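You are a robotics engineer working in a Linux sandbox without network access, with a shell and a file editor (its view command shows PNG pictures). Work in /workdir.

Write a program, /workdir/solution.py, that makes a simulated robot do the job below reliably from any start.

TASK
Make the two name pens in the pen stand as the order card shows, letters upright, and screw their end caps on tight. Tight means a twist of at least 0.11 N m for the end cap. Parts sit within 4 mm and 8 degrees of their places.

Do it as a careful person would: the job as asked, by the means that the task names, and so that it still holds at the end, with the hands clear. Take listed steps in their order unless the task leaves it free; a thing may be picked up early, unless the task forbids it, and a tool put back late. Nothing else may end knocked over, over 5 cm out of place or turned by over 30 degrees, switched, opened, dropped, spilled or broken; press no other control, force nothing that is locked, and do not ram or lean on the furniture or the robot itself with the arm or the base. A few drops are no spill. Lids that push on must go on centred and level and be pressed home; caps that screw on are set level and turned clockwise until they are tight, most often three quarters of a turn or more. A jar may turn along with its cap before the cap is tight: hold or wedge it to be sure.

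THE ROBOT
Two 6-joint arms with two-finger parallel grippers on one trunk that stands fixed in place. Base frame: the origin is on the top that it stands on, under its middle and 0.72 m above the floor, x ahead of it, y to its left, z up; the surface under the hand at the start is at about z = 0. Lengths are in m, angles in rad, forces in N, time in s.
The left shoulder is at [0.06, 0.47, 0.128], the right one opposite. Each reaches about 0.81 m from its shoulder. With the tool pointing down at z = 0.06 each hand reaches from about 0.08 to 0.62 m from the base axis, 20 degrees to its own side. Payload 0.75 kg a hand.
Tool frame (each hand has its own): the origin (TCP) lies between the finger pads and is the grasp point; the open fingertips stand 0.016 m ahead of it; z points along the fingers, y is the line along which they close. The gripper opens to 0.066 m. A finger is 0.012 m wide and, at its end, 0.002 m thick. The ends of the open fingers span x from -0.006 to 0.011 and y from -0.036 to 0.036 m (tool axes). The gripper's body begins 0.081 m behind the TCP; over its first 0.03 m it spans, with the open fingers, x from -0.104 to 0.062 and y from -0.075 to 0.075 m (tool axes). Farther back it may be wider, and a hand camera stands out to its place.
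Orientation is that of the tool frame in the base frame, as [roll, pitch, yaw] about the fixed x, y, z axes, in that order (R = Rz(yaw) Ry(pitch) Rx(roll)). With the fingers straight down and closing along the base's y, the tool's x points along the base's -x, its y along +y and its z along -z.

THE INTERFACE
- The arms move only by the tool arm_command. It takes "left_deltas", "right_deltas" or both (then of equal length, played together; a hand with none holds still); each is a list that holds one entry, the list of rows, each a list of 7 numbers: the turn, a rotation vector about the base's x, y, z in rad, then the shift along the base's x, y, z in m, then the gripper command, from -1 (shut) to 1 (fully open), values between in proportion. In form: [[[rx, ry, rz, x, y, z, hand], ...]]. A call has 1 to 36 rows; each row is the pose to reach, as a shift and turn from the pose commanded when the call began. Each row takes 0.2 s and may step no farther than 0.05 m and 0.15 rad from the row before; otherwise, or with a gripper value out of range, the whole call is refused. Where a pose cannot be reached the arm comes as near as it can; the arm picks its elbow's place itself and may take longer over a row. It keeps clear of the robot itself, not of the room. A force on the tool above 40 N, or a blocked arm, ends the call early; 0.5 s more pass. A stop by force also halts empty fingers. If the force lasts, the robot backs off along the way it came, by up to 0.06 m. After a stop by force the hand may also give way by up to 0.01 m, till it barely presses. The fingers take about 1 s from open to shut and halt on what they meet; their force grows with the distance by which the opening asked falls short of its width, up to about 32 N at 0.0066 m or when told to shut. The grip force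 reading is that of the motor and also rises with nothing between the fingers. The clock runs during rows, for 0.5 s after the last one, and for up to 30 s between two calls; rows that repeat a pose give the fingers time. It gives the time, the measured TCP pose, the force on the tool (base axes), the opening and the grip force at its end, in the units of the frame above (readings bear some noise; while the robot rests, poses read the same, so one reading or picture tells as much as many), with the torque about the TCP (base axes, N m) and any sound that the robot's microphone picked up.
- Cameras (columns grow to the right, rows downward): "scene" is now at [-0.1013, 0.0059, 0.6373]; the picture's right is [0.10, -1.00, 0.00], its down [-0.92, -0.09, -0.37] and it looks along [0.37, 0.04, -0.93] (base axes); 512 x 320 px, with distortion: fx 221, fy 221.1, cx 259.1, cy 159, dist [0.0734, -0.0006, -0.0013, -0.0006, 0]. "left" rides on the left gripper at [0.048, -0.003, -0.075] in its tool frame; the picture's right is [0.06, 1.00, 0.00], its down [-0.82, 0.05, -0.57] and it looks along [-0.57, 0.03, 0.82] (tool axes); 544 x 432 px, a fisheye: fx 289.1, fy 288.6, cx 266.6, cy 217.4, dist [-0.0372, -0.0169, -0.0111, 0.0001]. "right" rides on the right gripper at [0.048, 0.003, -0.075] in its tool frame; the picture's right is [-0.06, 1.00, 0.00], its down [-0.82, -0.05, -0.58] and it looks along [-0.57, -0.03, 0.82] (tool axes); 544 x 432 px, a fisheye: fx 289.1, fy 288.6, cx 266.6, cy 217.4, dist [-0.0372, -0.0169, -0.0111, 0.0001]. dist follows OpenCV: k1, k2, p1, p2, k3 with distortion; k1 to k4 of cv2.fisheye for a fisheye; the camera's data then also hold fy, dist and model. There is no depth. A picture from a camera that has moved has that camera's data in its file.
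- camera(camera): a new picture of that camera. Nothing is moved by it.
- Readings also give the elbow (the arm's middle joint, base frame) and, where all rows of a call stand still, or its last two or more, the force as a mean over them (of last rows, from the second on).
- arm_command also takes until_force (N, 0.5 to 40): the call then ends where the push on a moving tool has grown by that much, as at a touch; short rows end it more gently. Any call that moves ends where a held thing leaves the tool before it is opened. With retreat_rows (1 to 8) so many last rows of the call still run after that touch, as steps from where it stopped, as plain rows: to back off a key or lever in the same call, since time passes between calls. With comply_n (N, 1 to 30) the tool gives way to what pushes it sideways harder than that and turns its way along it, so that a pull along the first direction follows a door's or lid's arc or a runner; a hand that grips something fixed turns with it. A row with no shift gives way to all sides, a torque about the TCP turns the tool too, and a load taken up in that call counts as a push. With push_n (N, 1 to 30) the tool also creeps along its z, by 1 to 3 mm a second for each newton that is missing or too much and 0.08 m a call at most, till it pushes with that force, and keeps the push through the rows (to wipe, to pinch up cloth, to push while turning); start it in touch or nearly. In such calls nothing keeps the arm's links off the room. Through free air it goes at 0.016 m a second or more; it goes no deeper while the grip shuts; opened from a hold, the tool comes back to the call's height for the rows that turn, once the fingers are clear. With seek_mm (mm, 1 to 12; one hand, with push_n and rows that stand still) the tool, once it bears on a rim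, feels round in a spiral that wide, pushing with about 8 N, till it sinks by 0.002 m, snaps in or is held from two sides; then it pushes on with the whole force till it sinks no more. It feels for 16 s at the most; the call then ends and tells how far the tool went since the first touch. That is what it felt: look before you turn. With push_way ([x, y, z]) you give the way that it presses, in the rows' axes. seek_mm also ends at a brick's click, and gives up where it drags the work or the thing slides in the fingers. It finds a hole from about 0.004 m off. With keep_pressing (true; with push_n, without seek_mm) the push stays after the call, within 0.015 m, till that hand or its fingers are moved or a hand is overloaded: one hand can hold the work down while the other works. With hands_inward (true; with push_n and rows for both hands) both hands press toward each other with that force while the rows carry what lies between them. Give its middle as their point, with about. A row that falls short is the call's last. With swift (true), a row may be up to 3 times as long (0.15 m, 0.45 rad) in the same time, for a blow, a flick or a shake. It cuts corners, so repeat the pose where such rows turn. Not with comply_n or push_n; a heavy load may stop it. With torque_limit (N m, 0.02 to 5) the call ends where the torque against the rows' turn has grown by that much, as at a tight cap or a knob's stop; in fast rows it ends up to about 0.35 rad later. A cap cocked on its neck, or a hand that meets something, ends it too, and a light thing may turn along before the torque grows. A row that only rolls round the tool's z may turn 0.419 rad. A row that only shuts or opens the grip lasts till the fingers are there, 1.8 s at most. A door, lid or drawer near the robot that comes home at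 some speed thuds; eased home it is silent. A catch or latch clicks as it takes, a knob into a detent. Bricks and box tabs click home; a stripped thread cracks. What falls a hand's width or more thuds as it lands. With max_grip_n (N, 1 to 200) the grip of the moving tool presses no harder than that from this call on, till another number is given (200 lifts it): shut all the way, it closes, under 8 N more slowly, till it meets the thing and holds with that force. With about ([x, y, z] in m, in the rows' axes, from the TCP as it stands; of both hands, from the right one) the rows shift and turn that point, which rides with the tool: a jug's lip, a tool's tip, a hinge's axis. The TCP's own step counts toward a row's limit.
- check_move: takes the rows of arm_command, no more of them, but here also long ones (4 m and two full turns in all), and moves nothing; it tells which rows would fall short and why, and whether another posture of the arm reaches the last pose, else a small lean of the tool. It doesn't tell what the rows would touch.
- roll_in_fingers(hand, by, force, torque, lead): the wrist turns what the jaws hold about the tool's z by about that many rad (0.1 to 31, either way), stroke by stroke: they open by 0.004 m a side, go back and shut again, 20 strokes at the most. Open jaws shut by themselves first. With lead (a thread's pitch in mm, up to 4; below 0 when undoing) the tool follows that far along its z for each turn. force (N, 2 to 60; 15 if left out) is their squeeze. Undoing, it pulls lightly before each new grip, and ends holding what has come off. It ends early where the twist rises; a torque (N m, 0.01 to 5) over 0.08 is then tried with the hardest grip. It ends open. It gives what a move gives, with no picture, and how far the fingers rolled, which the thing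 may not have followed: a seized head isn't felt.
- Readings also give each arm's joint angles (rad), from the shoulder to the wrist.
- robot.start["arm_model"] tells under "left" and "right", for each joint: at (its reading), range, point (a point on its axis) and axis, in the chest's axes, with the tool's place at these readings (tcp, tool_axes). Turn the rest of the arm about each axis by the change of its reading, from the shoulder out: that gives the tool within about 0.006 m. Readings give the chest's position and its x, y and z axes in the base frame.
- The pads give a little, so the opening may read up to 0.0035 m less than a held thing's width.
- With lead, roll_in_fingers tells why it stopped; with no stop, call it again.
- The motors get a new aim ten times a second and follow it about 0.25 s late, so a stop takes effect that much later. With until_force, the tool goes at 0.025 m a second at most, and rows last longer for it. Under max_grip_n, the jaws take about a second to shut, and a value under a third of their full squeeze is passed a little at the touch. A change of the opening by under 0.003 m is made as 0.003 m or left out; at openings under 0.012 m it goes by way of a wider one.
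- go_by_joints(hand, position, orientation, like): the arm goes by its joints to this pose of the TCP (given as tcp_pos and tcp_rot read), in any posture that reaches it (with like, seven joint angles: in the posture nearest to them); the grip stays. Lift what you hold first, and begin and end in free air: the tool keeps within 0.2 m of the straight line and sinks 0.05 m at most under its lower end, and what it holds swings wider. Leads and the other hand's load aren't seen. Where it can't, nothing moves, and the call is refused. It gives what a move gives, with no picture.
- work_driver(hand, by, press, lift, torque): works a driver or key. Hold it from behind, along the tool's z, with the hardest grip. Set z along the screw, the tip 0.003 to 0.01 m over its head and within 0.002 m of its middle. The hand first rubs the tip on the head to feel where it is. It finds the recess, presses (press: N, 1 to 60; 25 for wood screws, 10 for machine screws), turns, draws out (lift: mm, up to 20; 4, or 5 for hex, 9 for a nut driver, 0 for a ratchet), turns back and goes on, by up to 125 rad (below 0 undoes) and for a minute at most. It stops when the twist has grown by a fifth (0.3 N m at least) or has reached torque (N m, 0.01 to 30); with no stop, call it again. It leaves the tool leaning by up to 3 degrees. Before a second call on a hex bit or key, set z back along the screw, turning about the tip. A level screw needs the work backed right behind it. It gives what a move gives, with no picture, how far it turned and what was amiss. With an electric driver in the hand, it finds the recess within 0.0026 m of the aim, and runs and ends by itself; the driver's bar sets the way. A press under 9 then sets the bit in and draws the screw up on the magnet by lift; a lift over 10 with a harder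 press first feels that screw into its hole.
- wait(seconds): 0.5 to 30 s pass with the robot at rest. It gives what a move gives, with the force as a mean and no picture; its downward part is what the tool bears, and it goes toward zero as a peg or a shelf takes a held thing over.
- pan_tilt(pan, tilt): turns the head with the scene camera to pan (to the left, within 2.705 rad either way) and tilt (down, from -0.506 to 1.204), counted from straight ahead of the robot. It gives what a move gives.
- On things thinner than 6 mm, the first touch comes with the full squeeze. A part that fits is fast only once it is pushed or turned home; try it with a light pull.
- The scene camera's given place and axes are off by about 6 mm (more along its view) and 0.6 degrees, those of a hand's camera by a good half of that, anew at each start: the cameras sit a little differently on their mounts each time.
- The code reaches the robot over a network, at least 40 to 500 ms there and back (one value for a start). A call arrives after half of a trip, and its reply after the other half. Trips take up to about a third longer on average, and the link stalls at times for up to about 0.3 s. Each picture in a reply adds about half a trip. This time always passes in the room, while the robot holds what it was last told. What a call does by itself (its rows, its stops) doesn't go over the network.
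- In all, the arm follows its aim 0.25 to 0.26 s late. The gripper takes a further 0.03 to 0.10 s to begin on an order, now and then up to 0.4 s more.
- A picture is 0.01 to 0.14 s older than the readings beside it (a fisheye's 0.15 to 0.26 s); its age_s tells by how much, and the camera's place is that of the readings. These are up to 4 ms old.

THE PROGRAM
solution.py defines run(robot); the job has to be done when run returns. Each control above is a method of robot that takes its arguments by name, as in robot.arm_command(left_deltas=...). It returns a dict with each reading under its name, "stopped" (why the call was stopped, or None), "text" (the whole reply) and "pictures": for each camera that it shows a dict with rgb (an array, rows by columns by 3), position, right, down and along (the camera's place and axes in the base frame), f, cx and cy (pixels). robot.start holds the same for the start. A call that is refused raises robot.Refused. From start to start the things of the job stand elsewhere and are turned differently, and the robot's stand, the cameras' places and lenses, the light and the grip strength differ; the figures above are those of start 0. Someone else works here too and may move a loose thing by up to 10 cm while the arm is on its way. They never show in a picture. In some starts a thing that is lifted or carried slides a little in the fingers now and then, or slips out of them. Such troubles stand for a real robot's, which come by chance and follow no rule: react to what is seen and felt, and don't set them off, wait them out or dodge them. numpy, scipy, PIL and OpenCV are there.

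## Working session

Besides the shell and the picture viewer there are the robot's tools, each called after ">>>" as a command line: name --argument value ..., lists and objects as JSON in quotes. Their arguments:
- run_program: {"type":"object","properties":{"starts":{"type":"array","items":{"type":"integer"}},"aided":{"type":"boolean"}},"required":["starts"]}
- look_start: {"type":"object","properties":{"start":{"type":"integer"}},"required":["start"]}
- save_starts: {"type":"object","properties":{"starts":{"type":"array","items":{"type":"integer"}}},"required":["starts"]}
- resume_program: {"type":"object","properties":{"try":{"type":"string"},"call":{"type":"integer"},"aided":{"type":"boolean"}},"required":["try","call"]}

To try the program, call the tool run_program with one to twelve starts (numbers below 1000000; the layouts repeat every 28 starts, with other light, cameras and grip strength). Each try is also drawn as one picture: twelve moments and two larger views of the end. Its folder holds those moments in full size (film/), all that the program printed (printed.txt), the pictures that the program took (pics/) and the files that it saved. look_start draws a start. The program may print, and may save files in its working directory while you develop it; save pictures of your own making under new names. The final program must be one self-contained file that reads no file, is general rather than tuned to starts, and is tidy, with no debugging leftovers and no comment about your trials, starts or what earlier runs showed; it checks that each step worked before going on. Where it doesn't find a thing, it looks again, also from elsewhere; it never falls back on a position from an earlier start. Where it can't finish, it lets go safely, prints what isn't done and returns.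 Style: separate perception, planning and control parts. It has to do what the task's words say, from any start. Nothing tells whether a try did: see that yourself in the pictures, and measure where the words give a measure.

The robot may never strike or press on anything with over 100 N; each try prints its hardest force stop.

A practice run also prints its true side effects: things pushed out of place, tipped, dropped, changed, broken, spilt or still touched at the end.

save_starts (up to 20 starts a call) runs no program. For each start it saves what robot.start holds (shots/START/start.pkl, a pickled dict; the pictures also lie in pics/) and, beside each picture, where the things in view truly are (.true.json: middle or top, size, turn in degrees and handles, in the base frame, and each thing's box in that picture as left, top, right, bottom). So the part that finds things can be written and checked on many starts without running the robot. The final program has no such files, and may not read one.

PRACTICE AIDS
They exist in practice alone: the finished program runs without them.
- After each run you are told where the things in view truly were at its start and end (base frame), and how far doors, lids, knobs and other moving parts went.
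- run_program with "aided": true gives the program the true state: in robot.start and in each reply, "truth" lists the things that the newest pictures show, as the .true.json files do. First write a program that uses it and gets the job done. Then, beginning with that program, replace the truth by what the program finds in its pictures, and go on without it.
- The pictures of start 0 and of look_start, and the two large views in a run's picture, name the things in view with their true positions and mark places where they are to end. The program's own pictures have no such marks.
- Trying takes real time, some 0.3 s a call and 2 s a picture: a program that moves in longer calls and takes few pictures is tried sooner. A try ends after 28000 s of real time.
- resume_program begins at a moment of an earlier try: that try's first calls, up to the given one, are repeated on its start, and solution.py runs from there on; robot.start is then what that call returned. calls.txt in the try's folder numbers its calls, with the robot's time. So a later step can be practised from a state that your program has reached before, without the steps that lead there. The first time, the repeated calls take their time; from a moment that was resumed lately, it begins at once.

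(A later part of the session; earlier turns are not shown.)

```bash
cd /workdir && sed -n 1100,1560p solution.py
```

```text
def calibrate(arms, head, bench, overviews, views):
    for arm in arms:
        arm.fingertips = find_fingertips(arm, [view for view in views if view.arm is arm])
    marks = [part for part in gather(bench, overviews) if part.kind in MARK_KINDS]
    matches = [match for view in views for match in match_roughly(view, marks)]
    matches += [match for mark in marks for match in match_closely(mark)]
    for again in (True, True, False):
        adjust(arms, head, marks, matches)
        for view in overviews + views:
            view.update()
        if again:
            marks = [part for part in gather(bench, overviews + views) if part.kind in MARK_KINDS and len(part.sighted) > 2]
            matches = [match for mark in marks for match in match_closely(mark)]


# ============================================================================
# Planning
# ============================================================================

# Balls (x, y, z, radius in mm, tool frame) that cover a finger and the hand's body.
FINGER_BALLS = 1e-3 * np.array([
    [1, 1.5, 13.5, 2.5], [4, 1.5, 13.5, 2.5], [7, 1.5, 13.5, 2.5], [-1, 3, 6, 4.5], [8, 3, 6, 4.5],
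    [-2, 5, -4, 7], [9, 5, -4, 7], [-6, 9, -19, 10], [11, 9, -19, 10],
    [-10, 14, -40, 15], [14, 14, -40, 15], [-10, 14, -62, 18], [14, 14, -62, 18]])
BODY_BALLS = 1e-3 * np.array(
    [[x, y, -92, 21] for x in (-14, 12) for y in (-62, -31, 0, 31, 62)]
    + [[51, 0, -84, 16], [42, 0, -112, 24], [-82, -10, -108, 28], [-82, 10, -108, 28], [-48, 0, -122, 26],
       [0, 0, -130, 42], [0, 0, -165, 38], [0, 0, -200, 38]])


def hand_balls(opening):
    finger = FINGER_BALLS + [0, opening / 2, 0, 0]
    return np.vstack([finger, finger * [1, -1, 1, 1], BODY_BALLS])


def arm_balls(kin, q, hand):
    """Centres and radii of balls that cover the hand and the forearm."""
    elbow, wrist, tcp, frame = kin.links(q)
    fore = elbow[..., None, :] + np.linspace(0, 1, 7)[:-1, None] * (wrist - elbow)[..., None, :]
    centres = np.concatenate([tcp[..., None, :] + hand[:, :3] @ transpose(frame), fore], -2)
    return centres, np.concatenate([hand[:, 3], [0.055, 0.05, 0.04, 0.04, 0.04, 0.04]])


def whole_arm_balls(kin, q, hand):
    """An arm as an obstacle for the other."""
    return np.vstack([np.column_stack(arm_balls(kin, q, hand)), balls_along(kin.shoulder, kin.links(q)[0], 0.055)])


def park_posture(kin):
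    yaw = -0.1 * np.sign(kin.shoulder[1])
    return kin.read_joints(kin.shoulder + 0.21 * level(yaw) + 0.08 * UP, tool_frame(yaw, 0.0))


def balls_along(a, b, radius):
    count = int(np.linalg.norm(np.subtract(b, a)) / max(radius, 0.004)) + 2
    return np.column_stack([np.linspace(a, b, count), np.full(count, radius)])


def box_gaps(outside):
    """Signed distances from a box, given those from each pair of its sides along the first axis."""
    return np.linalg.norm(np.maximum(outside, 0), axis=0) + np.minimum(outside.max(0), 0)


def keep_out_gaps(kin, q, hand):
    """How far the hand is from the zone round the arm's base that the robot will not let it enter."""
    tcp, frame = kin.read_pose(q)
    centres = tcp[..., None, :] + hand[:, :3] @ transpose(frame)
    radius = np.minimum(0.103 + 0.45 * centres[..., 2], 0.116)
    outside = np.stack([np.linalg.norm((centres - kin.shoulder)[..., :2], axis=-1) - radius, centres[..., 2] - 0.086])
    return box_gaps(outside) - hand[:, 3]


@dataclass
class Space:
    """What an arm must keep clear of, besides the table."""
    balls: np.ndarray      # x, y, z, radius
    columns: np.ndarray    # x, y, radius, top
    boxes: list            # centre, axes, half sizes

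    def gaps(self, centres, radii, floor=0.0):
        """The least gap for each set of balls; floor is the height at which each meets the table."""
        flat = centres.reshape(-1, 3)
        outside = np.stack([cdist(flat[:, :2], self.columns[:, :2]) - self.columns[:, 2], flat[:, 2:] - self.columns[:, 3]])
        gap = box_gaps(outside).min(1)
        for centre, axes, half in self.boxes:
            gap = np.minimum(gap, box_gaps((np.abs((flat - centre) @ axes) - half).T))
        low, high = flat.min(0, initial=np.inf) - 0.15, flat.max(0, initial=-np.inf) + 0.15
        near = self.balls[((self.balls[:, :3] > low) & (self.balls[:, :3] < high)).all(1)]
        if len(near):
            gap = np.minimum(gap, (cdist(flat, near[:, :3]) - near[:, 3]).min(1))
        return (np.minimum(gap.reshape(centres.shape[:-1]), centres[..., 2] - floor) - radii).min(-1)

    def clearance(self, kin, q, hand, on_table=False):
        """The least gap of an arm in each posture.

        on_table lets the fingertips come down to the table and, if need be, try the rim of the keep-out zone.
        """
        centres, radii = arm_balls(kin, q, hand)
        daring = on_table & (radii < 0.012)
        elbow = centres[..., len(hand), :]
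        upper_arm = segment_gaps(kin.shoulder, elbow, centres[..., :len(hand), :])[0] - hand[:, 3] - 0.04
        keep_out = keep_out_gaps(kin, q, hand)
        keep_out = np.where(daring[:len(hand)], np.maximum(keep_out, 0.0024 + keep_out / 8), keep_out)
        return np.minimum(self.gaps(centres, radii, -0.03 * daring), np.minimum(upper_arm, keep_out).min(-1))


JOINT_LEVERS = np.array([0.5, 0.5, 0.4, 0.15, 0.2, 0.1])


def joint_line(a, b, step=0.015):
    return np.linspace(a, b, int(np.abs(b - a) @ JOINT_LEVERS / step) + 2)


def way_clear(kin, hand, space, q):
    """Postures that lead the hand, in small steps, out of the obstacles that it reaches into."""
    ways, chain = unit(np.array([way for way in itertools.product((-1, 0, 1), repeat=3) if any(way)])), []
    while len(chain) < 15 and space.clearance(kin, q, hand) < (0.005 if chain else 0.0):
        position, frame = kin.pose(q)
        near = kin.joints(position + 0.004 * ways, frame)
        near = near[kin.room(near) > -0.08]
        if not len(near):
            break
        q = near[np.argmax(space.clearance(kin, near, hand))]
        chain.append(q)
    return chain


def find_route(kin, hand, space, start, goal, rng, margin=0.03):
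    """A short chain of postures whose straight joint lines are free, or None.

    The margin is asked for in full only away from the two ends.
    """
    ends = np.array([start, goal])
    (end_places, end_frames), end_gaps = kin.pose(ends), space.clearance(kin, ends, hand)

    def free(q):
        away = np.maximum(cdist(kin.pose(q)[0], end_places) - 0.01, 0)
        return space.clearance(kin, q, hand) >= np.minimum(margin, (end_gaps - 0.003 + 0.15 * away).min(1))

    def with_free(nodes, extra):
        extra = np.clip(extra[np.isfinite(extra).all(1)], kin.low, kin.high)
        return np.vstack([nodes, extra[free(extra)][:25]])

    lifted = kin.joints(end_places + np.array([0.05, 0.1, 0.17, 0.25])[:, None, None] * UP, end_frames).reshape(-1, 6)
    nodes, known = with_free(ends, np.vstack([lifted, park_posture(kin)])), {}
    for spread in (0.0, 0.05, 0.1, 0.03, 0.2, 0.1, 0.3, 0.4):
        if spread:
            first, second = rng.choice(nodes[:10], (2, 120))
            between = first + rng.uniform(0, 1, (120, 1)) * (second - first)
            nodes = with_free(nodes, between + rng.normal(0, spread, (120, 6)) / (JOINT_LEVERS + 0.2))
        cost = cdist(nodes * JOINT_LEVERS, nodes * JOINT_LEVERS) + 0.03
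        cost += 2 * spread * cost ** 2
        for _ in range(80):
            for (i, j), is_free in known.items():
                if not is_free:
                    cost[i, j] = cost[j, i] = 0
            before = dijkstra(cost, indices=0, return_predecessors=True)[1]
            if before[1] < 0:
                break
            chain = [1]
            while chain[0]:
                chain.insert(0, before[chain[0]])
            for edge in zip(chain, chain[1:]):
                if edge not in known:
                    known[edge] = free(joint_line(*nodes[list(edge)])).all()
                if not known[edge]:
                    break
            else:
                return nodes[chain]
    return None


def sight_postures(arm, target, rng, azimuth, elevation, distance, off_axis=0.55, count=6000):
    """Random postures whose camera sees the target from within these ranges."""
    azimuths, elevations, distances = (rng.uniform(*span, count) for span in (azimuth, elevation, distance))
    outward = level(azimuths) * np.cos(elevations)[:, None] + UP * np.sin(elevations)[:, None]
    facing = axis_turn(2, azimuths) @ axis_turn(1, -np.pi / 2 - elevations) @ axis_turn(2, rng.uniform(-np.pi, np.pi, count))
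    aside = np.column_stack([rng.uniform(-off_axis, off_axis, (count, 2)), np.zeros(count)])
    tools = facing @ rotation(aside) @ arm.mount[1].T
    q = arm.kin.joints(target + outward * distances[:, None] - tools @ arm.mount[0], tools)
    return q[arm.kin.room(q) > 0.05]


def segment_gaps(start, end, points):
    """How far sets of points are from line segments, and how far along these."""
    line, offset = end - start, points - np.asarray(start)[..., None, :]
    share = np.clip(np.einsum("...bi,...i->...b", offset, line) / (line * line).sum(-1)[..., None], 0, 1)
    return np.linalg.norm(offset - share[..., None] * line[..., None, :], axis=-1), share


def sight_gaps(cameras, target, centres, radii):
    """How far, seen at the target, the lines of sight pass by sets of balls."""
    gaps, share = segment_gaps(cameras, target, centres)
    return ((gaps - radii) / np.maximum(share, 0.3)).min(-1)


def in_sight(arm, q, points):
    """For each posture and point: whether the camera frames it, clear of the open fingers."""
    (camera, axes), (tcp, tool) = arm.camera_pose(q), arm.kin.pose(q)
    framed = arm.lens.holds(arm.lens.pixels((points - camera[:, None]) @ axes), 20)
    fingers = hand_balls(arm.opening)[:2 * len(FINGER_BALLS)]
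    return framed & (sight_gaps(arm.mount[0], (points - tcp[:, None]) @ tool, fingers[:, :3], fingers[:, 3]) > 0.01)


def survey_postures(arm, space, marks, cells, rng, count):
    """Postures that between them show these cells of the table and tell most about the arm's errors."""
    q = np.vstack([sight_postures(arm, target, rng, (-np.pi, np.pi), (0.7, 1.4), (0.16, 0.32), count=60)
                   for target in np.vstack([marks, cells[::3]])])
    q = q[arm.kin.pose(q)[1][:, 2, 2] < -0.45]
    q = rng.permutation(q[space.clearance(arm.kin, q, hand_balls(arm.FULL_OPENING)) > 0.06])[:400]
    if not len(q):
        return []
    cameras = arm.camera_pose(q)[0]
    covers = in_sight(arm, q, cells) & (cdist(cameras, cells) < 0.36)
    distances = cdist(cameras, marks)
    sharpness = in_sight(arm, q, marks) / (0.0003 + 0.002 * distances ** 0.5 * (1 + distances ** 2 / 0.2))

    def lines(errors):
        arm.kin.set_errors(errors)
        position, frame = arm.camera_pose(q)
        return unit((marks - position[:, None]) @ frame) * sharpness[..., None]

    errors = arm.kin.errors
    slopes = np.stack([lines(errors + 0.01 * step) for step in np.diag(Kinematics.ERROR_SPREAD)], -1)
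    slopes = (slopes - lines(errors)[..., None]).reshape(len(q), -1, len(errors)) / 0.01
    gains = transpose(slopes) @ slopes
    known, worth, chosen = np.eye(len(errors)), np.full(len(cells), 25 / len(cells)), []
    for _ in range(count):
        chosen.append(np.argmax(np.linalg.slogdet(known + gains)[1] + covers @ worth))
        known, worth = known + gains[chosen[-1]], worth * np.where(covers[chosen[-1]], 0.5, 1)
    tour, left = [arm.q], list(q[np.unique(chosen)])
    while left:
        tour.append(left.pop(int(np.argmin(np.abs(np.array(left) - tour[-1]).max(1)))))
    return tour[1:]


def witness_posture(arm, space, target, way, rng):
    """A posture whose camera looks at the target from the side of a heading, or None."""
    q = np.vstack([sight_postures(arm, target, rng, way + side * np.pi / 2 + np.array([-0.85, 0.85]), (0.1, 0.8), (0.11, 0.32))
                   for side in (1, -1)])
    q = q[in_sight(arm, q, target + np.outer([0, 0.025], UP)).all(1)]
    lines = arm.camera_pose(q)[0] - target
    order = np.argsort(np.linalg.norm(lines, axis=1) + 0.15 * np.abs(np.cos(heading(lines) - way)))
    for batch in np.array_split(order, len(order) // 300 + 1):
        if len(batch):
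            sight = target + 0.012 * UP + np.linspace(0.035, 0.3, 50)[:, None] * unit(lines[batch])[:, None]
            radii = np.where(np.linspace(0.035, 0.3, 50) < np.linalg.norm(lines[batch], axis=1)[:, None], 0.008, -1.0)
            good = (space.clearance(arm.kin, q[batch], arm.hand()) > 0.02) & (space.gaps(sight, radii) > 0)
            if good.any():
                return q[batch][good][0]
    return None


# ---- Choosing the arm and the grip for a part

YAWS = np.radians(np.arange(0, 360, 15))
TILTS = np.round(np.arange(-0.7, 0.71, 0.1), 1)
HOVER = 0.04                 # how far above a part the hand stops to look
SIDE_STEP = 0.025            # how far to each side of the rod it goes to look at that
THREAD_DEPTH = 0.055         # how far it takes a bead down the rod at the most
PEN_GRIP = 0.014             # from the middle of the barrel up to where it is held
SEATED = 0.047               # height of the middle of the barrel in the stand
STEADY_POINT = np.array([0.004, 0, 0.009])    # where the barrel lies in the hand that steadies it
STROKE = 1.8                 # the wrist screws a cap from minus to plus this angle


def open_width(kind):
    return kind.width + 0.02


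@dataclass
class Hold:
    """A part's pose in the tool's frame."""
    kind: Kind
    point: np.ndarray
    turn: np.ndarray
    origin: Part = None    # the part as it lay before

    def balls(self):
        return Part(self.kind, self.point, self.turn).balls()

    def tool_pose(self, position, frame):
        """The pose of the tool that gives the part this one."""
        tool = frame @ self.turn.T
        return position - tool @ self.point, tool

    def foot(self):
        """The middle of the part's lower end."""
        return self.point - self.turn[:, 2] * self.kind.height / 2

    def tilt(self):
        """Of the tool, when the part is upright."""
        return np.arctan2(-self.turn[0, 2], -self.turn[2, 2])


def hold_for(part, tool):
    """How a part on the table comes to lie in the fingers, whose tips just clear the table."""
    down, turn = -tool[2], tool.T @ part.frame
    x, clear = (0.002, 0.0025) if part.kind is CAP else (0.004, 0.0015 if part.kind is CUBE else 0.0005)
    z = 0.016 - (part.position[2] - clear - max((np.array([-0.001, 0.009]) - x) * down[0])) / down[2]
    return Hold(part.kind, np.array([x, 0, max(z, 0.008)]) - turn[:, 2] * PEN_GRIP * (part.kind in PENS), turn)


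CAP_HOLD = hold_for(Part(CAP, resting_height(CAP) * UP), tool_frame(0.0))


def grips(part, skew=0.0):
    """Sets of tool frames; those of a set hold the part alike, but for a turn about its own axis."""
    axis = part.frame[:, 2]
    if abs(axis[2]) < 0.8:
        return [tool_frame(heading(way * axis)[None] + skew, tilt) for way in (1, -1) for tilt in TILTS]
    yaws = heading(part.frame[:, 0]) + (YAWS[::6] if part.kind is CUBE else YAWS)
    return [tool_frame(yaws + skew, tilt) for tilt in TILTS]


def way_up(arm, places):
    """The way by which the hand leaves these places on the table: upward, and near its base also outward."""
    outward = (places - arm.kin.shoulder) * [1, 1, 0]
    return UP + unit(outward) * np.interp(np.linalg.norm(outward, axis=-1, keepdims=True), (0.14, 0.17), (0.5, 0))


def way_back(tools):
    """The shift by which an open hand in each of these frames leaves a standing barrel."""
    return 0.01 * UP - 0.03 * unit(tools[..., 2] * [1, 1, 0])


def effort(arm, space, hand, positions, frames, shifts, on_table=False):
    """How cramped each tool pose is, with these shifts from it; infinite where it cannot be taken."""
    q = arm.kin.joints(positions[:, None] + shifts, frames[:, None])
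    room, costs = arm.kin.room(q).min(1), np.full(len(q), np.inf)
    within = room > 0
    if within.any():
        gaps = space.clearance(arm.kin, q[within], hand, on_table).min(1)
        roll, pitch = q[within, 0, 3:5].T
        cost = 0.01 / gaps.clip(1e-6, 0.04) + 0.05 / (room[within] + 0.02) + 0.1 * np.abs(roll) + 0.1 / np.sin(pitch)
        costs[within] = np.where(gaps > 0.0015, cost, np.inf)
    return costs


def least(costs, choices):
    best = np.argmin(costs)
    return costs[best], choices[best]


@dataclass
class Plan:
    """A grip on a part; unless it is direct, the part has to be set down and taken anew."""
    cost: float
    arm: object
    tool: np.ndarray
    direct: bool = False


def cheapest(plans):
    return min(plans, key=lambda plan: plan.cost, default=Plan(np.inf, None, None))


class Planner:
    """Rates the ways to bring a part to its pen, with the other arm parked."""

    def __init__(self, arms, bench, pen, part=None):
        self.arms, self.bench, self.pen, self.part = arms, bench, pen, part
        self.hole, self.stops = bench.holes[pen] * [1, 1, 0], None

    def space(self, arm, without, other_balls=None):
        kin = arm.partner.kin
        parked = whole_arm_balls(kin, park_posture(kin), hand_balls(0.066))
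        return self.bench.space([parked if other_balls is None else other_balls], [self.part, *without])

    def ahead(self, kind):
        """A planner for the time when a part of this kind is due."""
        standing = self.bench.order[:self.bench.order.index(self.pen) + (kind is not self.pen)]
        return Planner(self.arms, self.bench.foreseen(standing, self.bench.parts), self.pen, self.part)

    def on_table(self, arm, hold, positions, frames):
        """The effort of taking a part from, or setting it in, each of these poses."""
        return effort(arm, self.space(arm, []), hand_balls(open_width(hold.kind)), *hold.tool_pose(positions, frames),
                      np.array([[0], [0.02], [HOVER + 0.01]]) * way_up(arm, positions)[..., None, :], on_table=True)

    def at_pen(self, arm, hold):
        """Frames that the part can have at the stand, and the effort of each."""
        kind, tilt, frames = hold.kind, hold.tilt(), axis_turn(2, YAWS)
        hand, space = hand_balls(open_width(kind)), self.space(arm, [self.pen])
        if kind is CAP:
            return [self.for_screwing(arm, hold)[0] if abs(tilt) < 0.05 else np.inf], [None]
        if kind in PENS:
            best_tilt, leeway, height = 1.1, 0.25, SEATED + 0.003
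            backs = way_back(frames @ hold.turn.T)[:, None]
            shifts = np.outer([0, 0.03, 0.07, 0], UP) + np.array([0, 0, 0, 1])[:, None] * backs
        else:
            best_tilt, leeway, height = 0.38, 0.44, ROD_TOP
            frames = frames[::6] @ self.bench.stand_frame() if kind is CUBE else frames
            sides = SIDE_STEP * (frames @ hold.turn[1])[:, None]
            shifts = np.outer([0.01 - THREAD_DEPTH, 0.035, 0.035], UP) + np.array([0, 1, -1])[:, None] * sides
        if abs(tilt - best_tilt) > leeway:
            return [np.inf], [None]
        costs = effort(arm, space, hand, *hold.tool_pose(self.hole + height * UP, frames), shifts)
        return costs + abs(tilt - best_tilt), frames

    def for_checking(self, arm, bead):
        """A few poses near the present one over the rod, from both sides of which the camera sees a threaded bead."""
        position, tool = arm.pose()
        yaw, tilts, backs = heading(tool[:, 1]) - np.pi / 2, np.repeat(TILTS[TILTS >= 0], 3), np.tile([0, 0.02, 0.04], 8)
        positions, tools = position - np.outer(backs, level(yaw)), tool_frame(yaw, tilts)
        sides = np.outer([SIDE_STEP, -SIDE_STEP], tool[:, 1])
        costs = effort(arm, self.space(arm, []), arm.hand(), positions, tools, sides)
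        costs += 5 * backs + np.linalg.norm(tools[:, :, 2] - tool[:, 2], axis=1)
        for side in sides:
            q = np.nan_to_num(arm.kin.joints(positions + side, tools))
            costs += 10 * ~in_sight(arm, q, bead + np.outer([0.01, -0.025], UP)).all(1)
        best = [number for number in np.argsort(costs)[:8:2] if np.isfinite(costs[number])]
        return [*zip(positions[best], tools[best]), (position, tool)]

    def for_screwing(self, arm, hold):
        """The least effort, the posture in which the cap sits on its rod, and the frame of the steadying hand."""
        hand, helper = hand_balls(open_width(CAP)), arm.partner
        seated = arm.kin.joints(self.hole + (ROD_TOP + 0.002 + hold.point[2]) * UP, tool_frame(0.0))
        if not np.isfinite(seated).all():
            return np.inf, None, None
        sweep = np.column_stack([np.tile(seated[:5], (9, 1)), np.linspace(-STROKE, STROKE, 9)])
        cost = effort(arm, self.space(arm, [self.pen]), hand, *arm.kin.pose(sweep), np.outer([0, 0.012], UP)).max()
        swept = np.vstack([whole_arm_balls(arm.kin, q, hand) for q in sweep])
        tools = np.vstack([tool_frame(np.radians(np.arange(0, 360, 5)), tilt) for tilt in (1.1, 1.2, 1.3)])
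        places = self.hole + (SEATED + PEN_GRIP) * UP - tools @ STEADY_POINT
        back = -np.array([0, 0.02, 0.045])[:, None] * unit(tools[:, None, :, 2] * [1, 1, 0])
        help_cost, tool = least(effort(helper, self.space(helper, [self.pen], swept), hand, places, tools, back), tools)
        return cost + help_cost, sweep[0], tool

    def for_standing(self, arm, hold, rng):
        """The tool's frame over the hole, and a posture in which the other hand looks on; None if there are none."""
        hole = self.bench.holes[self.pen]
        for cost, frame in sorted(zip(*self.at_pen(arm, hold)), key=lambda option: option[0]):
            if np.isfinite(cost):
                tool = frame @ hold.turn.T
                postures = arm.kin.joints(hole - tool @ hold.foot() + np.outer([-0.025, 0.01, 0.045], UP), tool)
                space = self.bench.space([arm.whole_balls(q) for q in postures])
                q = witness_posture(arm.partner, space, hole, heading(tool[:, 2]), rng)
                if q is not None:
                    return tool, q
        return None, None

    def repeats(self, tools):
        """How often a grip like each of these has been tried where the part still lies."""
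        earlier = [tool for place, tool in self.bench.tried if np.linalg.norm(place - self.part.position) < 0.01]
        return sum(np.exp(-((tools - tool) ** 2).sum((1, 2)) / 0.4) for tool in earlier)

    def picks(self, skew=0.0):
        """The best plan for each way of holding the part that an arm can take."""
        for arm, tools in itertools.product(self.arms, grips(self.part, skew)):
            hold = hold_for(self.part, tools[0])
            costs = self.on_table(arm, hold, self.part.position, tools @ hold.turn) + 1.5 * self.repeats(tools)
            cost, tool = least(costs, tools)
            if np.isfinite(cost):
                yield Plan(cost + 10 * abs(skew), arm, tool)

    def direct(self):
        """A grip from which the part can go straight to its pen."""
        plans = list(self.picks())
        for plan in plans:
            plan.cost += min(self.at_pen(plan.arm, hold_for(self.part, plan.tool))[0])
```

```bash
cd /workdir && sed -n 1560,2000p solution.py
```

```text
            plan.cost += min(self.at_pen(plan.arm, hold_for(self.part, plan.tool))[0])
            plan.direct = True
        return cheapest(plans)

    def stopovers(self, kind, rng):
        """Free poses on the table, each with the effort of going on from there to the pen."""
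        places = grid(resting_height(kind) * UP, X, Y, np.arange(0.1, 0.45, 0.02), np.arange(-0.3, 0.31, 0.02)).reshape(-1, 3)
        places = rng.permutation(places[self.bench.space(without=[self.part]).gaps(places[:, None], 0.0, -1.0) > 0.035])[:150]
        frames = axis_turn(2, rng.uniform(-np.pi, np.pi, len(places)))
        model = Part(kind, resting_height(kind) * UP, pen_frame(0.0) if kind in PENS else np.eye(3))
        costs = np.full(len(places), np.inf)
        for arm, tools in itertools.product(self.arms, grips(model)):
            hold = hold_for(model, tools[0])
            onward = min(self.at_pen(arm, hold)[0])
            if np.isfinite(onward):
                costs = np.minimum(costs, onward + self.on_table(arm, hold, places, frames @ model.frame))
        stops = [Part(kind, place, frame @ model.frame) for place, frame in zip(places, frames)]
        space = self.bench.space(without=[self.part])
        return [(cost, stop) for cost, stop in zip(costs, stops)
                if np.isfinite(cost) and space.gaps(stop.balls()[:, :3], stop.balls()[:, 3], -1.0) > 0.015]

    def resting_place(self, arm, hold, rng):
        """The least effort of setting a held part down and going on from there, and the pose to set it in."""
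        if self.stops is None:
            self.stops = sorted(self.ahead(hold.kind).stopovers(hold.kind, rng), key=lambda entry: entry[0])[:25]
        if not self.stops:
            return np.inf, None
        costs, stops = zip(*self.stops)
        if hold.kind in PENS:
            tilt = lean = wrap(hold.tilt() - np.pi / 2, np.pi)
            yaws = [[heading(stop.frame[:, 2]) + np.pi * (hold.turn[0, 2] > 0)] for stop in stops]
        else:
            lean, tilt = hold.tilt(), np.clip(hold.tilt(), -0.7, 0.7)
            yaws = [heading(stop.frame[:, 0]) + YAWS[::6 if hold.kind is CUBE else 2] for stop in stops]
        frames = tool_frame(np.ravel(yaws), tilt) @ hold.turn
        places = np.repeat([stop.position for stop in stops], len(yaws[0]), 0)
        costs = np.repeat(costs, len(yaws[0])) + self.on_table(arm, hold, places, frames)
        cost, number = least(costs + 5 * abs(lean - tilt) + 0.5 * abs(tilt - 0.1), range(len(costs)))
        return cost, Part(hold.kind, places[number], frames[number]) if np.isfinite(cost) else None

    def by_stopover(self, rng):
        """A grip from which the part can be set down within easy reach; askew, if it is cramped where it lies."""
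        plans = list(self.picks())
        if cheapest(plans).cost > 4:
            plans += [plan for skew in (-0.3, -0.15, 0.15, 0.3) for plan in self.picks(skew)]
        for plan in plans:
            plan.cost += self.resting_place(plan.arm, hold_for(self.part, plan.tool), rng)[0]
        return cheapest(plans)

    def plan(self, rng):
        plan = self.direct()
        if plan.cost > 4 + 4 * (self.part.kind is CAP) + 2 * (self.part.kind in PENS):
            return cheapest([plan, self.by_stopover(rng)])
        return plan

    def plan_ahead(self, rng):
        """A grip to move the part with now, if the pens will be in the way later; else None."""
        later = cheapest(self.ahead(self.part.kind).picks()).cost
        if later > 4 and later > cheapest(self.picks()).cost + 1 or not np.isfinite(later):
            plan = self.by_stopover(rng)
            return plan if np.isfinite(plan.cost) else None
        return None


def choose_order(arms, bench):
    """The order of the pens that leaves the most room for screwing their caps on."""
    def screwing(pens):
        later = bench.foreseen(pens, [part for part in bench.parts if bench.pen_of(part) not in (*pens, None)])
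        return min(Planner(arms, later, pens[-1]).for_screwing(arm, CAP_HOLD)[0] for arm in arms)

    return min(map(list, itertools.permutations(PENS)), key=lambda pens: screwing(pens[:1]) + screwing(pens))


# ============================================================================
# Control
# ============================================================================


class Trouble(Exception):
    """A step did not work."""


class Stopped(Trouble):
    """The robot ended a move early."""


class FellShort(Stopped):
    """The arm came only as near as it could."""


class Head:
    """The scene camera."""

    ERROR_SPREAD = np.repeat([0.007, 0.012], 3)

    def __init__(self, robot, start):
        self.robot, self.errors = robot, np.zeros(6)
        self.gain = white_balance(start["pictures"]["scene"])

    def camera_pose(self, given):
        frame = rotation(given[..., 3:])
        return given[..., :3] + frame @ self.errors[:3], frame @ rotation(self.errors[3:])

    def look(self):
        return self.view_of(self.robot.camera(camera="scene")["pictures"]["scene"])

    def turn(self, pan, tilt):
        self.robot.pan_tilt(pan=pan, tilt=tilt)

    def view_of(self, picture):
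        position, frame = given_place(picture)
        return View(picture, self.gain, self, np.concatenate([position, rotation_vector(frame)]))


class Arm:
    """One arm with its gripper and camera, commanded through its joints."""

    FULL_OPENING = 0.066
    FRICTION = np.array([0.003, 0.009, 0.008, 0.004, 0.004, 0.004])    # by which a moving joint trails its command

    def __init__(self, robot, side, start):
        self.robot, self.side = robot, side
        self.kin = Kinematics(start["arm_model"][side], np.array(start["chest position"]))
        self.take_readings(start)
        self.command, self.grip, self.hold = None, 1.0, None
        self.bias = self.drag = np.zeros(6)    # what sag and friction differ by in the present posture
        self.gain, self.lens = white_balance(start["pictures"][side]), View(start["pictures"][side])
        tcp, tool = self.kin.read_pose(self.q)
        self.mount = (self.lens.position - tcp) @ tool, tool.T @ self.lens.frame
        self.fingertips = self.partner = self.way_out = None

    # ---- state

    def take_readings(self, reply):
        frame = Rotation.from_euler("xyz", reply[self.side + "_tcp_rot"]).as_matrix()
        self.q = self.kin.read_joints(np.array(reply[self.side + "_tcp_pos"]), frame)
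        self.opening = reply[self.side + "_grip_width"]

    def pose(self):
        return self.kin.pose(self.q)

    def point(self, local):
        position, frame = self.pose()
        return position + frame @ local

    def camera_in_hand(self):
        return self.mount[0] + self.kin.errors[:3], self.mount[1] @ rotation(self.kin.errors[3:6])

    def camera_pose(self, q):
        (position, frame), (shift, turn) = self.kin.pose(q), self.camera_in_hand()
        return position + frame @ shift, frame @ turn

    def look(self):
        return View(self.robot.camera(camera=self.side)["pictures"][self.side], self.gain, self, self.q)

    def hand(self):
        """Balls that cover the hand and what it holds, in the tool's frame."""
        balls = hand_balls(max(self.opening, (self.grip + 1) / 2 * self.FULL_OPENING))
        return np.vstack([balls, self.hold.balls()]) if self.hold else balls

    def whole_balls(self, q=None):
        return whole_arm_balls(self.kin, self.q if q is None else q, self.hand())

    # ---- motion

    def send(self, rows, **options):
        rows = np.column_stack([rows, np.full(len(rows), self.grip)])
        try:
            reply = self.robot.arm_command(**{self.side + "_deltas": [rows.tolist()]}, **options)
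        except self.robot.Refused as refusal:
            self.command = None
            raise Stopped(refusal) from refusal
        self.take_readings(reply)
        self.partner.take_readings(reply)
        if reply["stopped"]:
            self.command = self.partner.command = None
            raise Stopped(reply["stopped"])
        if any("out of reach" in key for key in reply):
            self.command = None
            raise FellShort(f"the {self.side} arm fell short")

    def set_command(self, q):
        """Rows count from the commanded pose; only the robot's own joint move sets that outright."""
        position, frame = self.kin.read_pose(q)
        with suppress(self.robot.Refused):
            self.take_readings(self.robot.go_by_joints(
                hand=self.side, position=position.tolist(), orientation=Rotation.from_matrix(frame).as_euler("xyz").tolist(),
                like=np.insert(q * self.kin.signs, 2, 0).tolist()))
        self.command = q

    def known_command(self):
        if self.command is None:
            self.set_command(self.q - self.kin.sag(self.q))
        return self.command

    def play(self, commands, **options):
        """Command one posture per row."""
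        for first in range(0, len(commands), 36):
            part = np.array(commands[first:first + 36])
            (origin, frame), (positions, frames) = self.kin.read_pose(self.known_command()), self.kin.read_pose(part)
            self.send(np.column_stack([rotation_vector(frames @ frame.T), positions - origin]), **options)
            self.command = part[-1]

    def follow(self, chain, pace, rest=1):
        """Run along straight joint lines through these postures, at a share of full speed."""
        if not np.isfinite(chain).all():
            raise Trouble(f"the {self.side} arm cannot reach there")
        dense = np.vstack([joint_line(a, b, 0.002)[1:] for a, b in zip([self.q, *chain], chain)])
        ways = np.tanh(np.diff(dense, axis=0, prepend=[self.q]) / 0.0006)
        dense = np.vstack([self.known_command(), dense - self.kin.sag(dense) + self.FRICTION * ways])
        positions, frames = self.kin.read_pose(dense)
        steps = np.maximum(np.linalg.norm(np.diff(positions, axis=0), axis=1) / 0.045,
                           np.linalg.norm(rotation_vector(frames[1:] @ transpose(frames[:-1])), axis=1) / 0.135)
        steps = np.maximum(steps, np.abs(np.diff(dense, axis=0)).max(1) / 0.2)
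        gone = np.concatenate([[0], np.cumsum(steps / pace + 1e-9)])
        marks = np.linspace(0, gone[-1], int(gone[-1]) + 2)[1:]
        rows = np.column_stack([np.interp(marks, gone, joint) for joint in dense.T])
        self.play([*rows] + [rows[-1]] * rest)

    def glide(self, position, frame=None, pace=0.25):
        """Take the tool there on a straight line."""
        start, start_frame = self.pose()
        shares = np.linspace(0, 1, int(np.linalg.norm(position - start) / 0.012) + 2)[1:, None]
        turn = np.zeros(3) if frame is None else rotation_vector(frame @ start_frame.T)
        self.follow(self.kin.joints(start + shares * (position - start), rotation(shares * turn) @ start_frame), pace)

    def leave(self):
        """Go back out of a tight spot to the pose noted on the way in."""
        way_out, self.way_out = self.way_out, None
        if way_out:
            self.glide(*way_out, pace=0.4)

    def dip_way(self, point):
        """How a point of the tool moves, per unit of height, when the shoulder alone turns."""
        way = self.kin.jacobian(self.q, point)[:, 1]
        return way / way[2]

    def step(self, step):
        """A small step of some joints; the others are relaxed, so that friction holds them."""
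        aim, kick = self.q - self.kin.sag(self.q) + self.bias + step, (self.FRICTION + self.drag) * np.sign(step)
        self.play([aim + kick - step / 2] * int(np.abs(step).max() > 0.03) + [aim + kick] * 2 + [aim])

    def nudge(self, point, shift):
        """Move a point of the tool a little, by the wrist and the shoulder or else the elbow; learn from the result."""
        slopes = self.kin.jacobian(self.q, point)
        joints = [1, 3, 4] if abs(np.linalg.det(unit(slopes.T)[[1, 3, 4]])) > 0.4 else [2, 3, 4]
        step = np.zeros(6)
        step[joints] = np.linalg.solve(slopes[:, joints], shift)
        step *= np.abs(step) * np.linalg.norm(slopes, axis=0) > np.repeat([0.001, 0.00025], 3)
        step /= max(1.0, np.abs(step).max() / 0.05)
        expected = self.q + step
        self.step(step)
        short = 0.35 * np.clip(expected - self.q, -0.008, 0.008)
        self.bias = np.clip(self.bias + short, -0.012, 0.012)
        self.drag = np.clip(self.drag + short * np.sign(step), -self.FRICTION / 2, 0.012)

    def aside(self, point, goal):
        """By how much a dip would take a point of the tool past the goal."""
        miss = goal - self.point(point)
        return np.linalg.norm(miss - miss[2] * self.dip_way(point))

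    def centre(self, point, goal, tolerance, hover=0.0, tries=10):
        """Bring a point of the tool to hover over the goal, on the line along which it dips."""
        for _ in range(tries):
            miss = goal + hover * self.dip_way(point) - self.point(point)
            if self.aside(point, goal) < tolerance and abs(miss[2]) < 0.0015:
                return
            self.nudge(point, miss)

    def dip(self, point, depth):
        """Lower a point of the tool by the shoulder alone."""
        self.step(np.eye(6)[1] * np.clip(-depth / self.kin.jacobian(self.q, point)[2, 1], -0.08, 0.08))

    def twist(self, angle, step=0.4, **options):
        """Turn the wrist to this angle."""
        start = self.known_command()
        shares = np.linspace(0, 1, int(abs(angle - start[5]) / step) + 2)[1:, None]
        self.play(start + shares * np.eye(6)[5] * (angle - start[5]), **options)

    def ask_opening(self, opening):
        """The fingers go there with the next move."""
        self.grip = float(np.clip(2 * opening / self.FULL_OPENING - 1, -1, 1))

    def set_opening(self, opening):
        self.ask_opening(opening)
        self.send(np.zeros((1, 6)))


class Workshop:
    """Both arms and the head at the bench: safe travel, looking around, keeping track of the parts."""

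    def __init__(self, robot):
        self.rng = np.random.default_rng(1)
        self.arms = left, right = [Arm(robot, side, robot.start) for side in SIDES]
        left.partner, right.partner = right, left
        self.head = Head(robot, robot.start)
        self.first_view = self.head.view_of(robot.start["pictures"]["scene"])
        self.bench = Bench(self.arms, self.first_view.position + [-0.06, 0, -0.04])

    def space(self, arm, extra_balls=(), without=()):
        return self.bench.space([arm.partner.whole_balls(), *extra_balls], without)

    def planner(self, pen, part=None):
        return Planner(self.arms, self.bench, pen, part)

    def travel(self, arm, q, margin=0.025):
        if arm.kin.room(q) < -0.08:
            raise Trouble(f"the {arm.side} arm cannot reach there")
        hand, space = arm.hand(), self.space(arm)
        escape = way_clear(arm.kin, hand, space, arm.q)
        if escape:
            arm.follow(escape, 0.2)
        for share in (1.0, 0.6, 0.3):
            route = find_route(arm.kin, hand, space, arm.q, q, self.rng, share * margin)
            if route is not None:
                break
        else:
            raise Trouble(f"no free way for the {arm.side} arm")
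        arm.follow(route[1:], 0.7 if arm.hold else 0.85, rest=0)
        arm.set_command(arm.command)
        arm.bias = arm.drag = np.zeros(6)

    def reach(self, arm, position, frame):
        self.travel(arm, arm.kin.joints(position, frame))

    def enter(self, arm, position, frame):
        """Go to the free pose from which some close work starts, and note it as the way out."""
        self.reach(arm, position, frame)
        arm.way_out = position, frame

    def park(self, arm, margin=0.03):
        q = park_posture(arm.kin)
        if np.abs(q - arm.q).max() > 0.1:
            self.travel(arm, q, margin)

    def table_cells(self):
        cells = grid(np.zeros(3), X, Y, np.arange(-0.05, 0.56, 0.05), np.arange(-0.58, 0.6, 0.05)).reshape(-1, 3)
        return cells[self.bench.fixtures().gaps(cells[:, None] + 0.02 * UP, 0.0) > 0.01]

    def tour(self, arm, marks, cells, count, margin):
        """Pictures of these cells of the table from several sides."""
        self.park(arm.partner, margin)
        views = []
        for q in survey_postures(arm, self.space(arm), marks, cells, self.rng, count):
            with suppress(Trouble):
                self.travel(arm, q, margin)
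                views.append(arm.look())
        return views

    def overview(self):
        """A picture from the head that shows the stand and, if it can be had, the card."""
        views = [self.head.look()]
        for pan, tilt in ((0.0, 1.2), (0.0, 1.0), (0.3, 1.1), (-0.3, 1.1)):
            if find_stand(views[-1]) and find_card(views[-1]):
                break
            self.head.turn(pan, tilt)
            views.append(self.head.look())
        for view in reversed(views):
            if find_stand(view):
                return view
        raise Trouble("the pen stand is not to be seen")

    def survey(self):
        """Find the fixed things, calibrate the arms, and map the parts."""
        bench = self.bench
        bench.card = find_card(self.first_view)
        for arm in self.arms:
            self.park(arm, 0.05)
        overviews = [self.first_view, self.overview()]
        bench.card, bench.holes = find_card(overviews[1]) or bench.card, find_stand(overviews[1])
        marks = np.array([part.position for part in gather(bench, overviews) if part.kind in MARK_KINDS])
        cells, views = self.table_cells(), []
        for arm in self.arms:
            views += self.tour(arm, marks, cells[cells[:, 1] * np.sign(arm.kin.shoulder[1]) > -0.05], 12, 0.06)
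        calibrate(self.arms, self.head, bench, overviews, views)
        bench.card, bench.holes = find_card(overviews[1]) or bench.card, find_stand(overviews[1]) or bench.holes
        for pen, hole in bench.holes.items():
            near = [view for view in views
                    if in_sight(view.arm, view.q[None], hole[None]).all() and view.pixel_size(hole) < 0.0014]
            bench.holes[pen] = refine_hole(near + overviews[1:], hole, [0.005 * X, 0.005 * Y, 0.001 * UP])
        add_parts(bench, views + overviews[1:])

    def search(self, kind, near=None):
        """Look for the parts that the map lacks: first around a place, then all over the table."""
        cells = self.table_cells()
        tours = [(arm, cells[cells[:, 1] * np.sign(arm.kin.shoulder[1]) > -0.05], 8) for arm in self.arms]
        if near is not None:
            nearest = min(self.arms, key=lambda arm: np.linalg.norm(arm.kin.shoulder - near))
            distances = np.linalg.norm(cells - near, axis=1)
            tours.insert(0, (nearest, cells[distances < max(0.14, distances.min() + 0.05)], 3))
        views = []
        for arm, region, count in tours:
            if not self.bench.lacks(kind):
                return
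            views += self.tour(arm, region, region, count, 0.05)
            add_parts(self.bench, views, least_weight=0.55)
        add_parts(self.bench, views)


# ---- Taking parts from the table and setting them down


class Lost(Trouble):
    """A part is not where it was believed to be."""

    def __init__(self, kind, place):
        super().__init__(f"the {kind.name} is not where it was")
        self.kind, self.place = kind, place


GRIP_WIDTHS = {CUBE: (0.0125, 0.016), PINK: (0.014, 0.019), YELLOW: (0.0205, 0.027), CAP: (0.0115, 0.0145),
               TEAL: (0.008, 0.013), PURPLE: (0.008, 0.013)}
ASKEW = 0.006


def grips_well(arm, kind, slack=0.0):
    """Whether the fingers are as far apart as on such a part; slack allows for one that sits askew."""
    low, high = GRIP_WIDTHS[kind]
    return low < arm.opening < high + slack


def still_holds(arm):
    return grips_well(arm, arm.hold.kind, ASKEW)


def inspect(shop, arm, part, reach, strictness):
    """Settle a part's pose, and read it, in a new picture. Gives the turn by which it lies otherwise than believed."""
    if part.kind is CUBE:
        fit, letters = sight_cube(arm.look(), part.position, part.frame, reach)
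        frame, seen = fit.frame, fit.score > LEGIBLE
    else:
        fit, letters = locate(arm.look(), part, reach), 0
        frame, seen = squared_up(part.frame, fit.frame), fit.score > strictness * part.kind.least_score
    if not seen:
        shop.bench.parts.remove(part)
        raise Lost(part.kind, part.position)
    turn = frame @ part.frame.T
    part.position, part.frame, part.letters = fit.position, frame, letters + part.letters * (turn[2, 2] > 0.5)
    if np.linalg.norm(rotation_vector(turn)) > 0.25:
        raise Trouble(f"the {part.kind.name} lies otherwise than planned for")
    return turn
```

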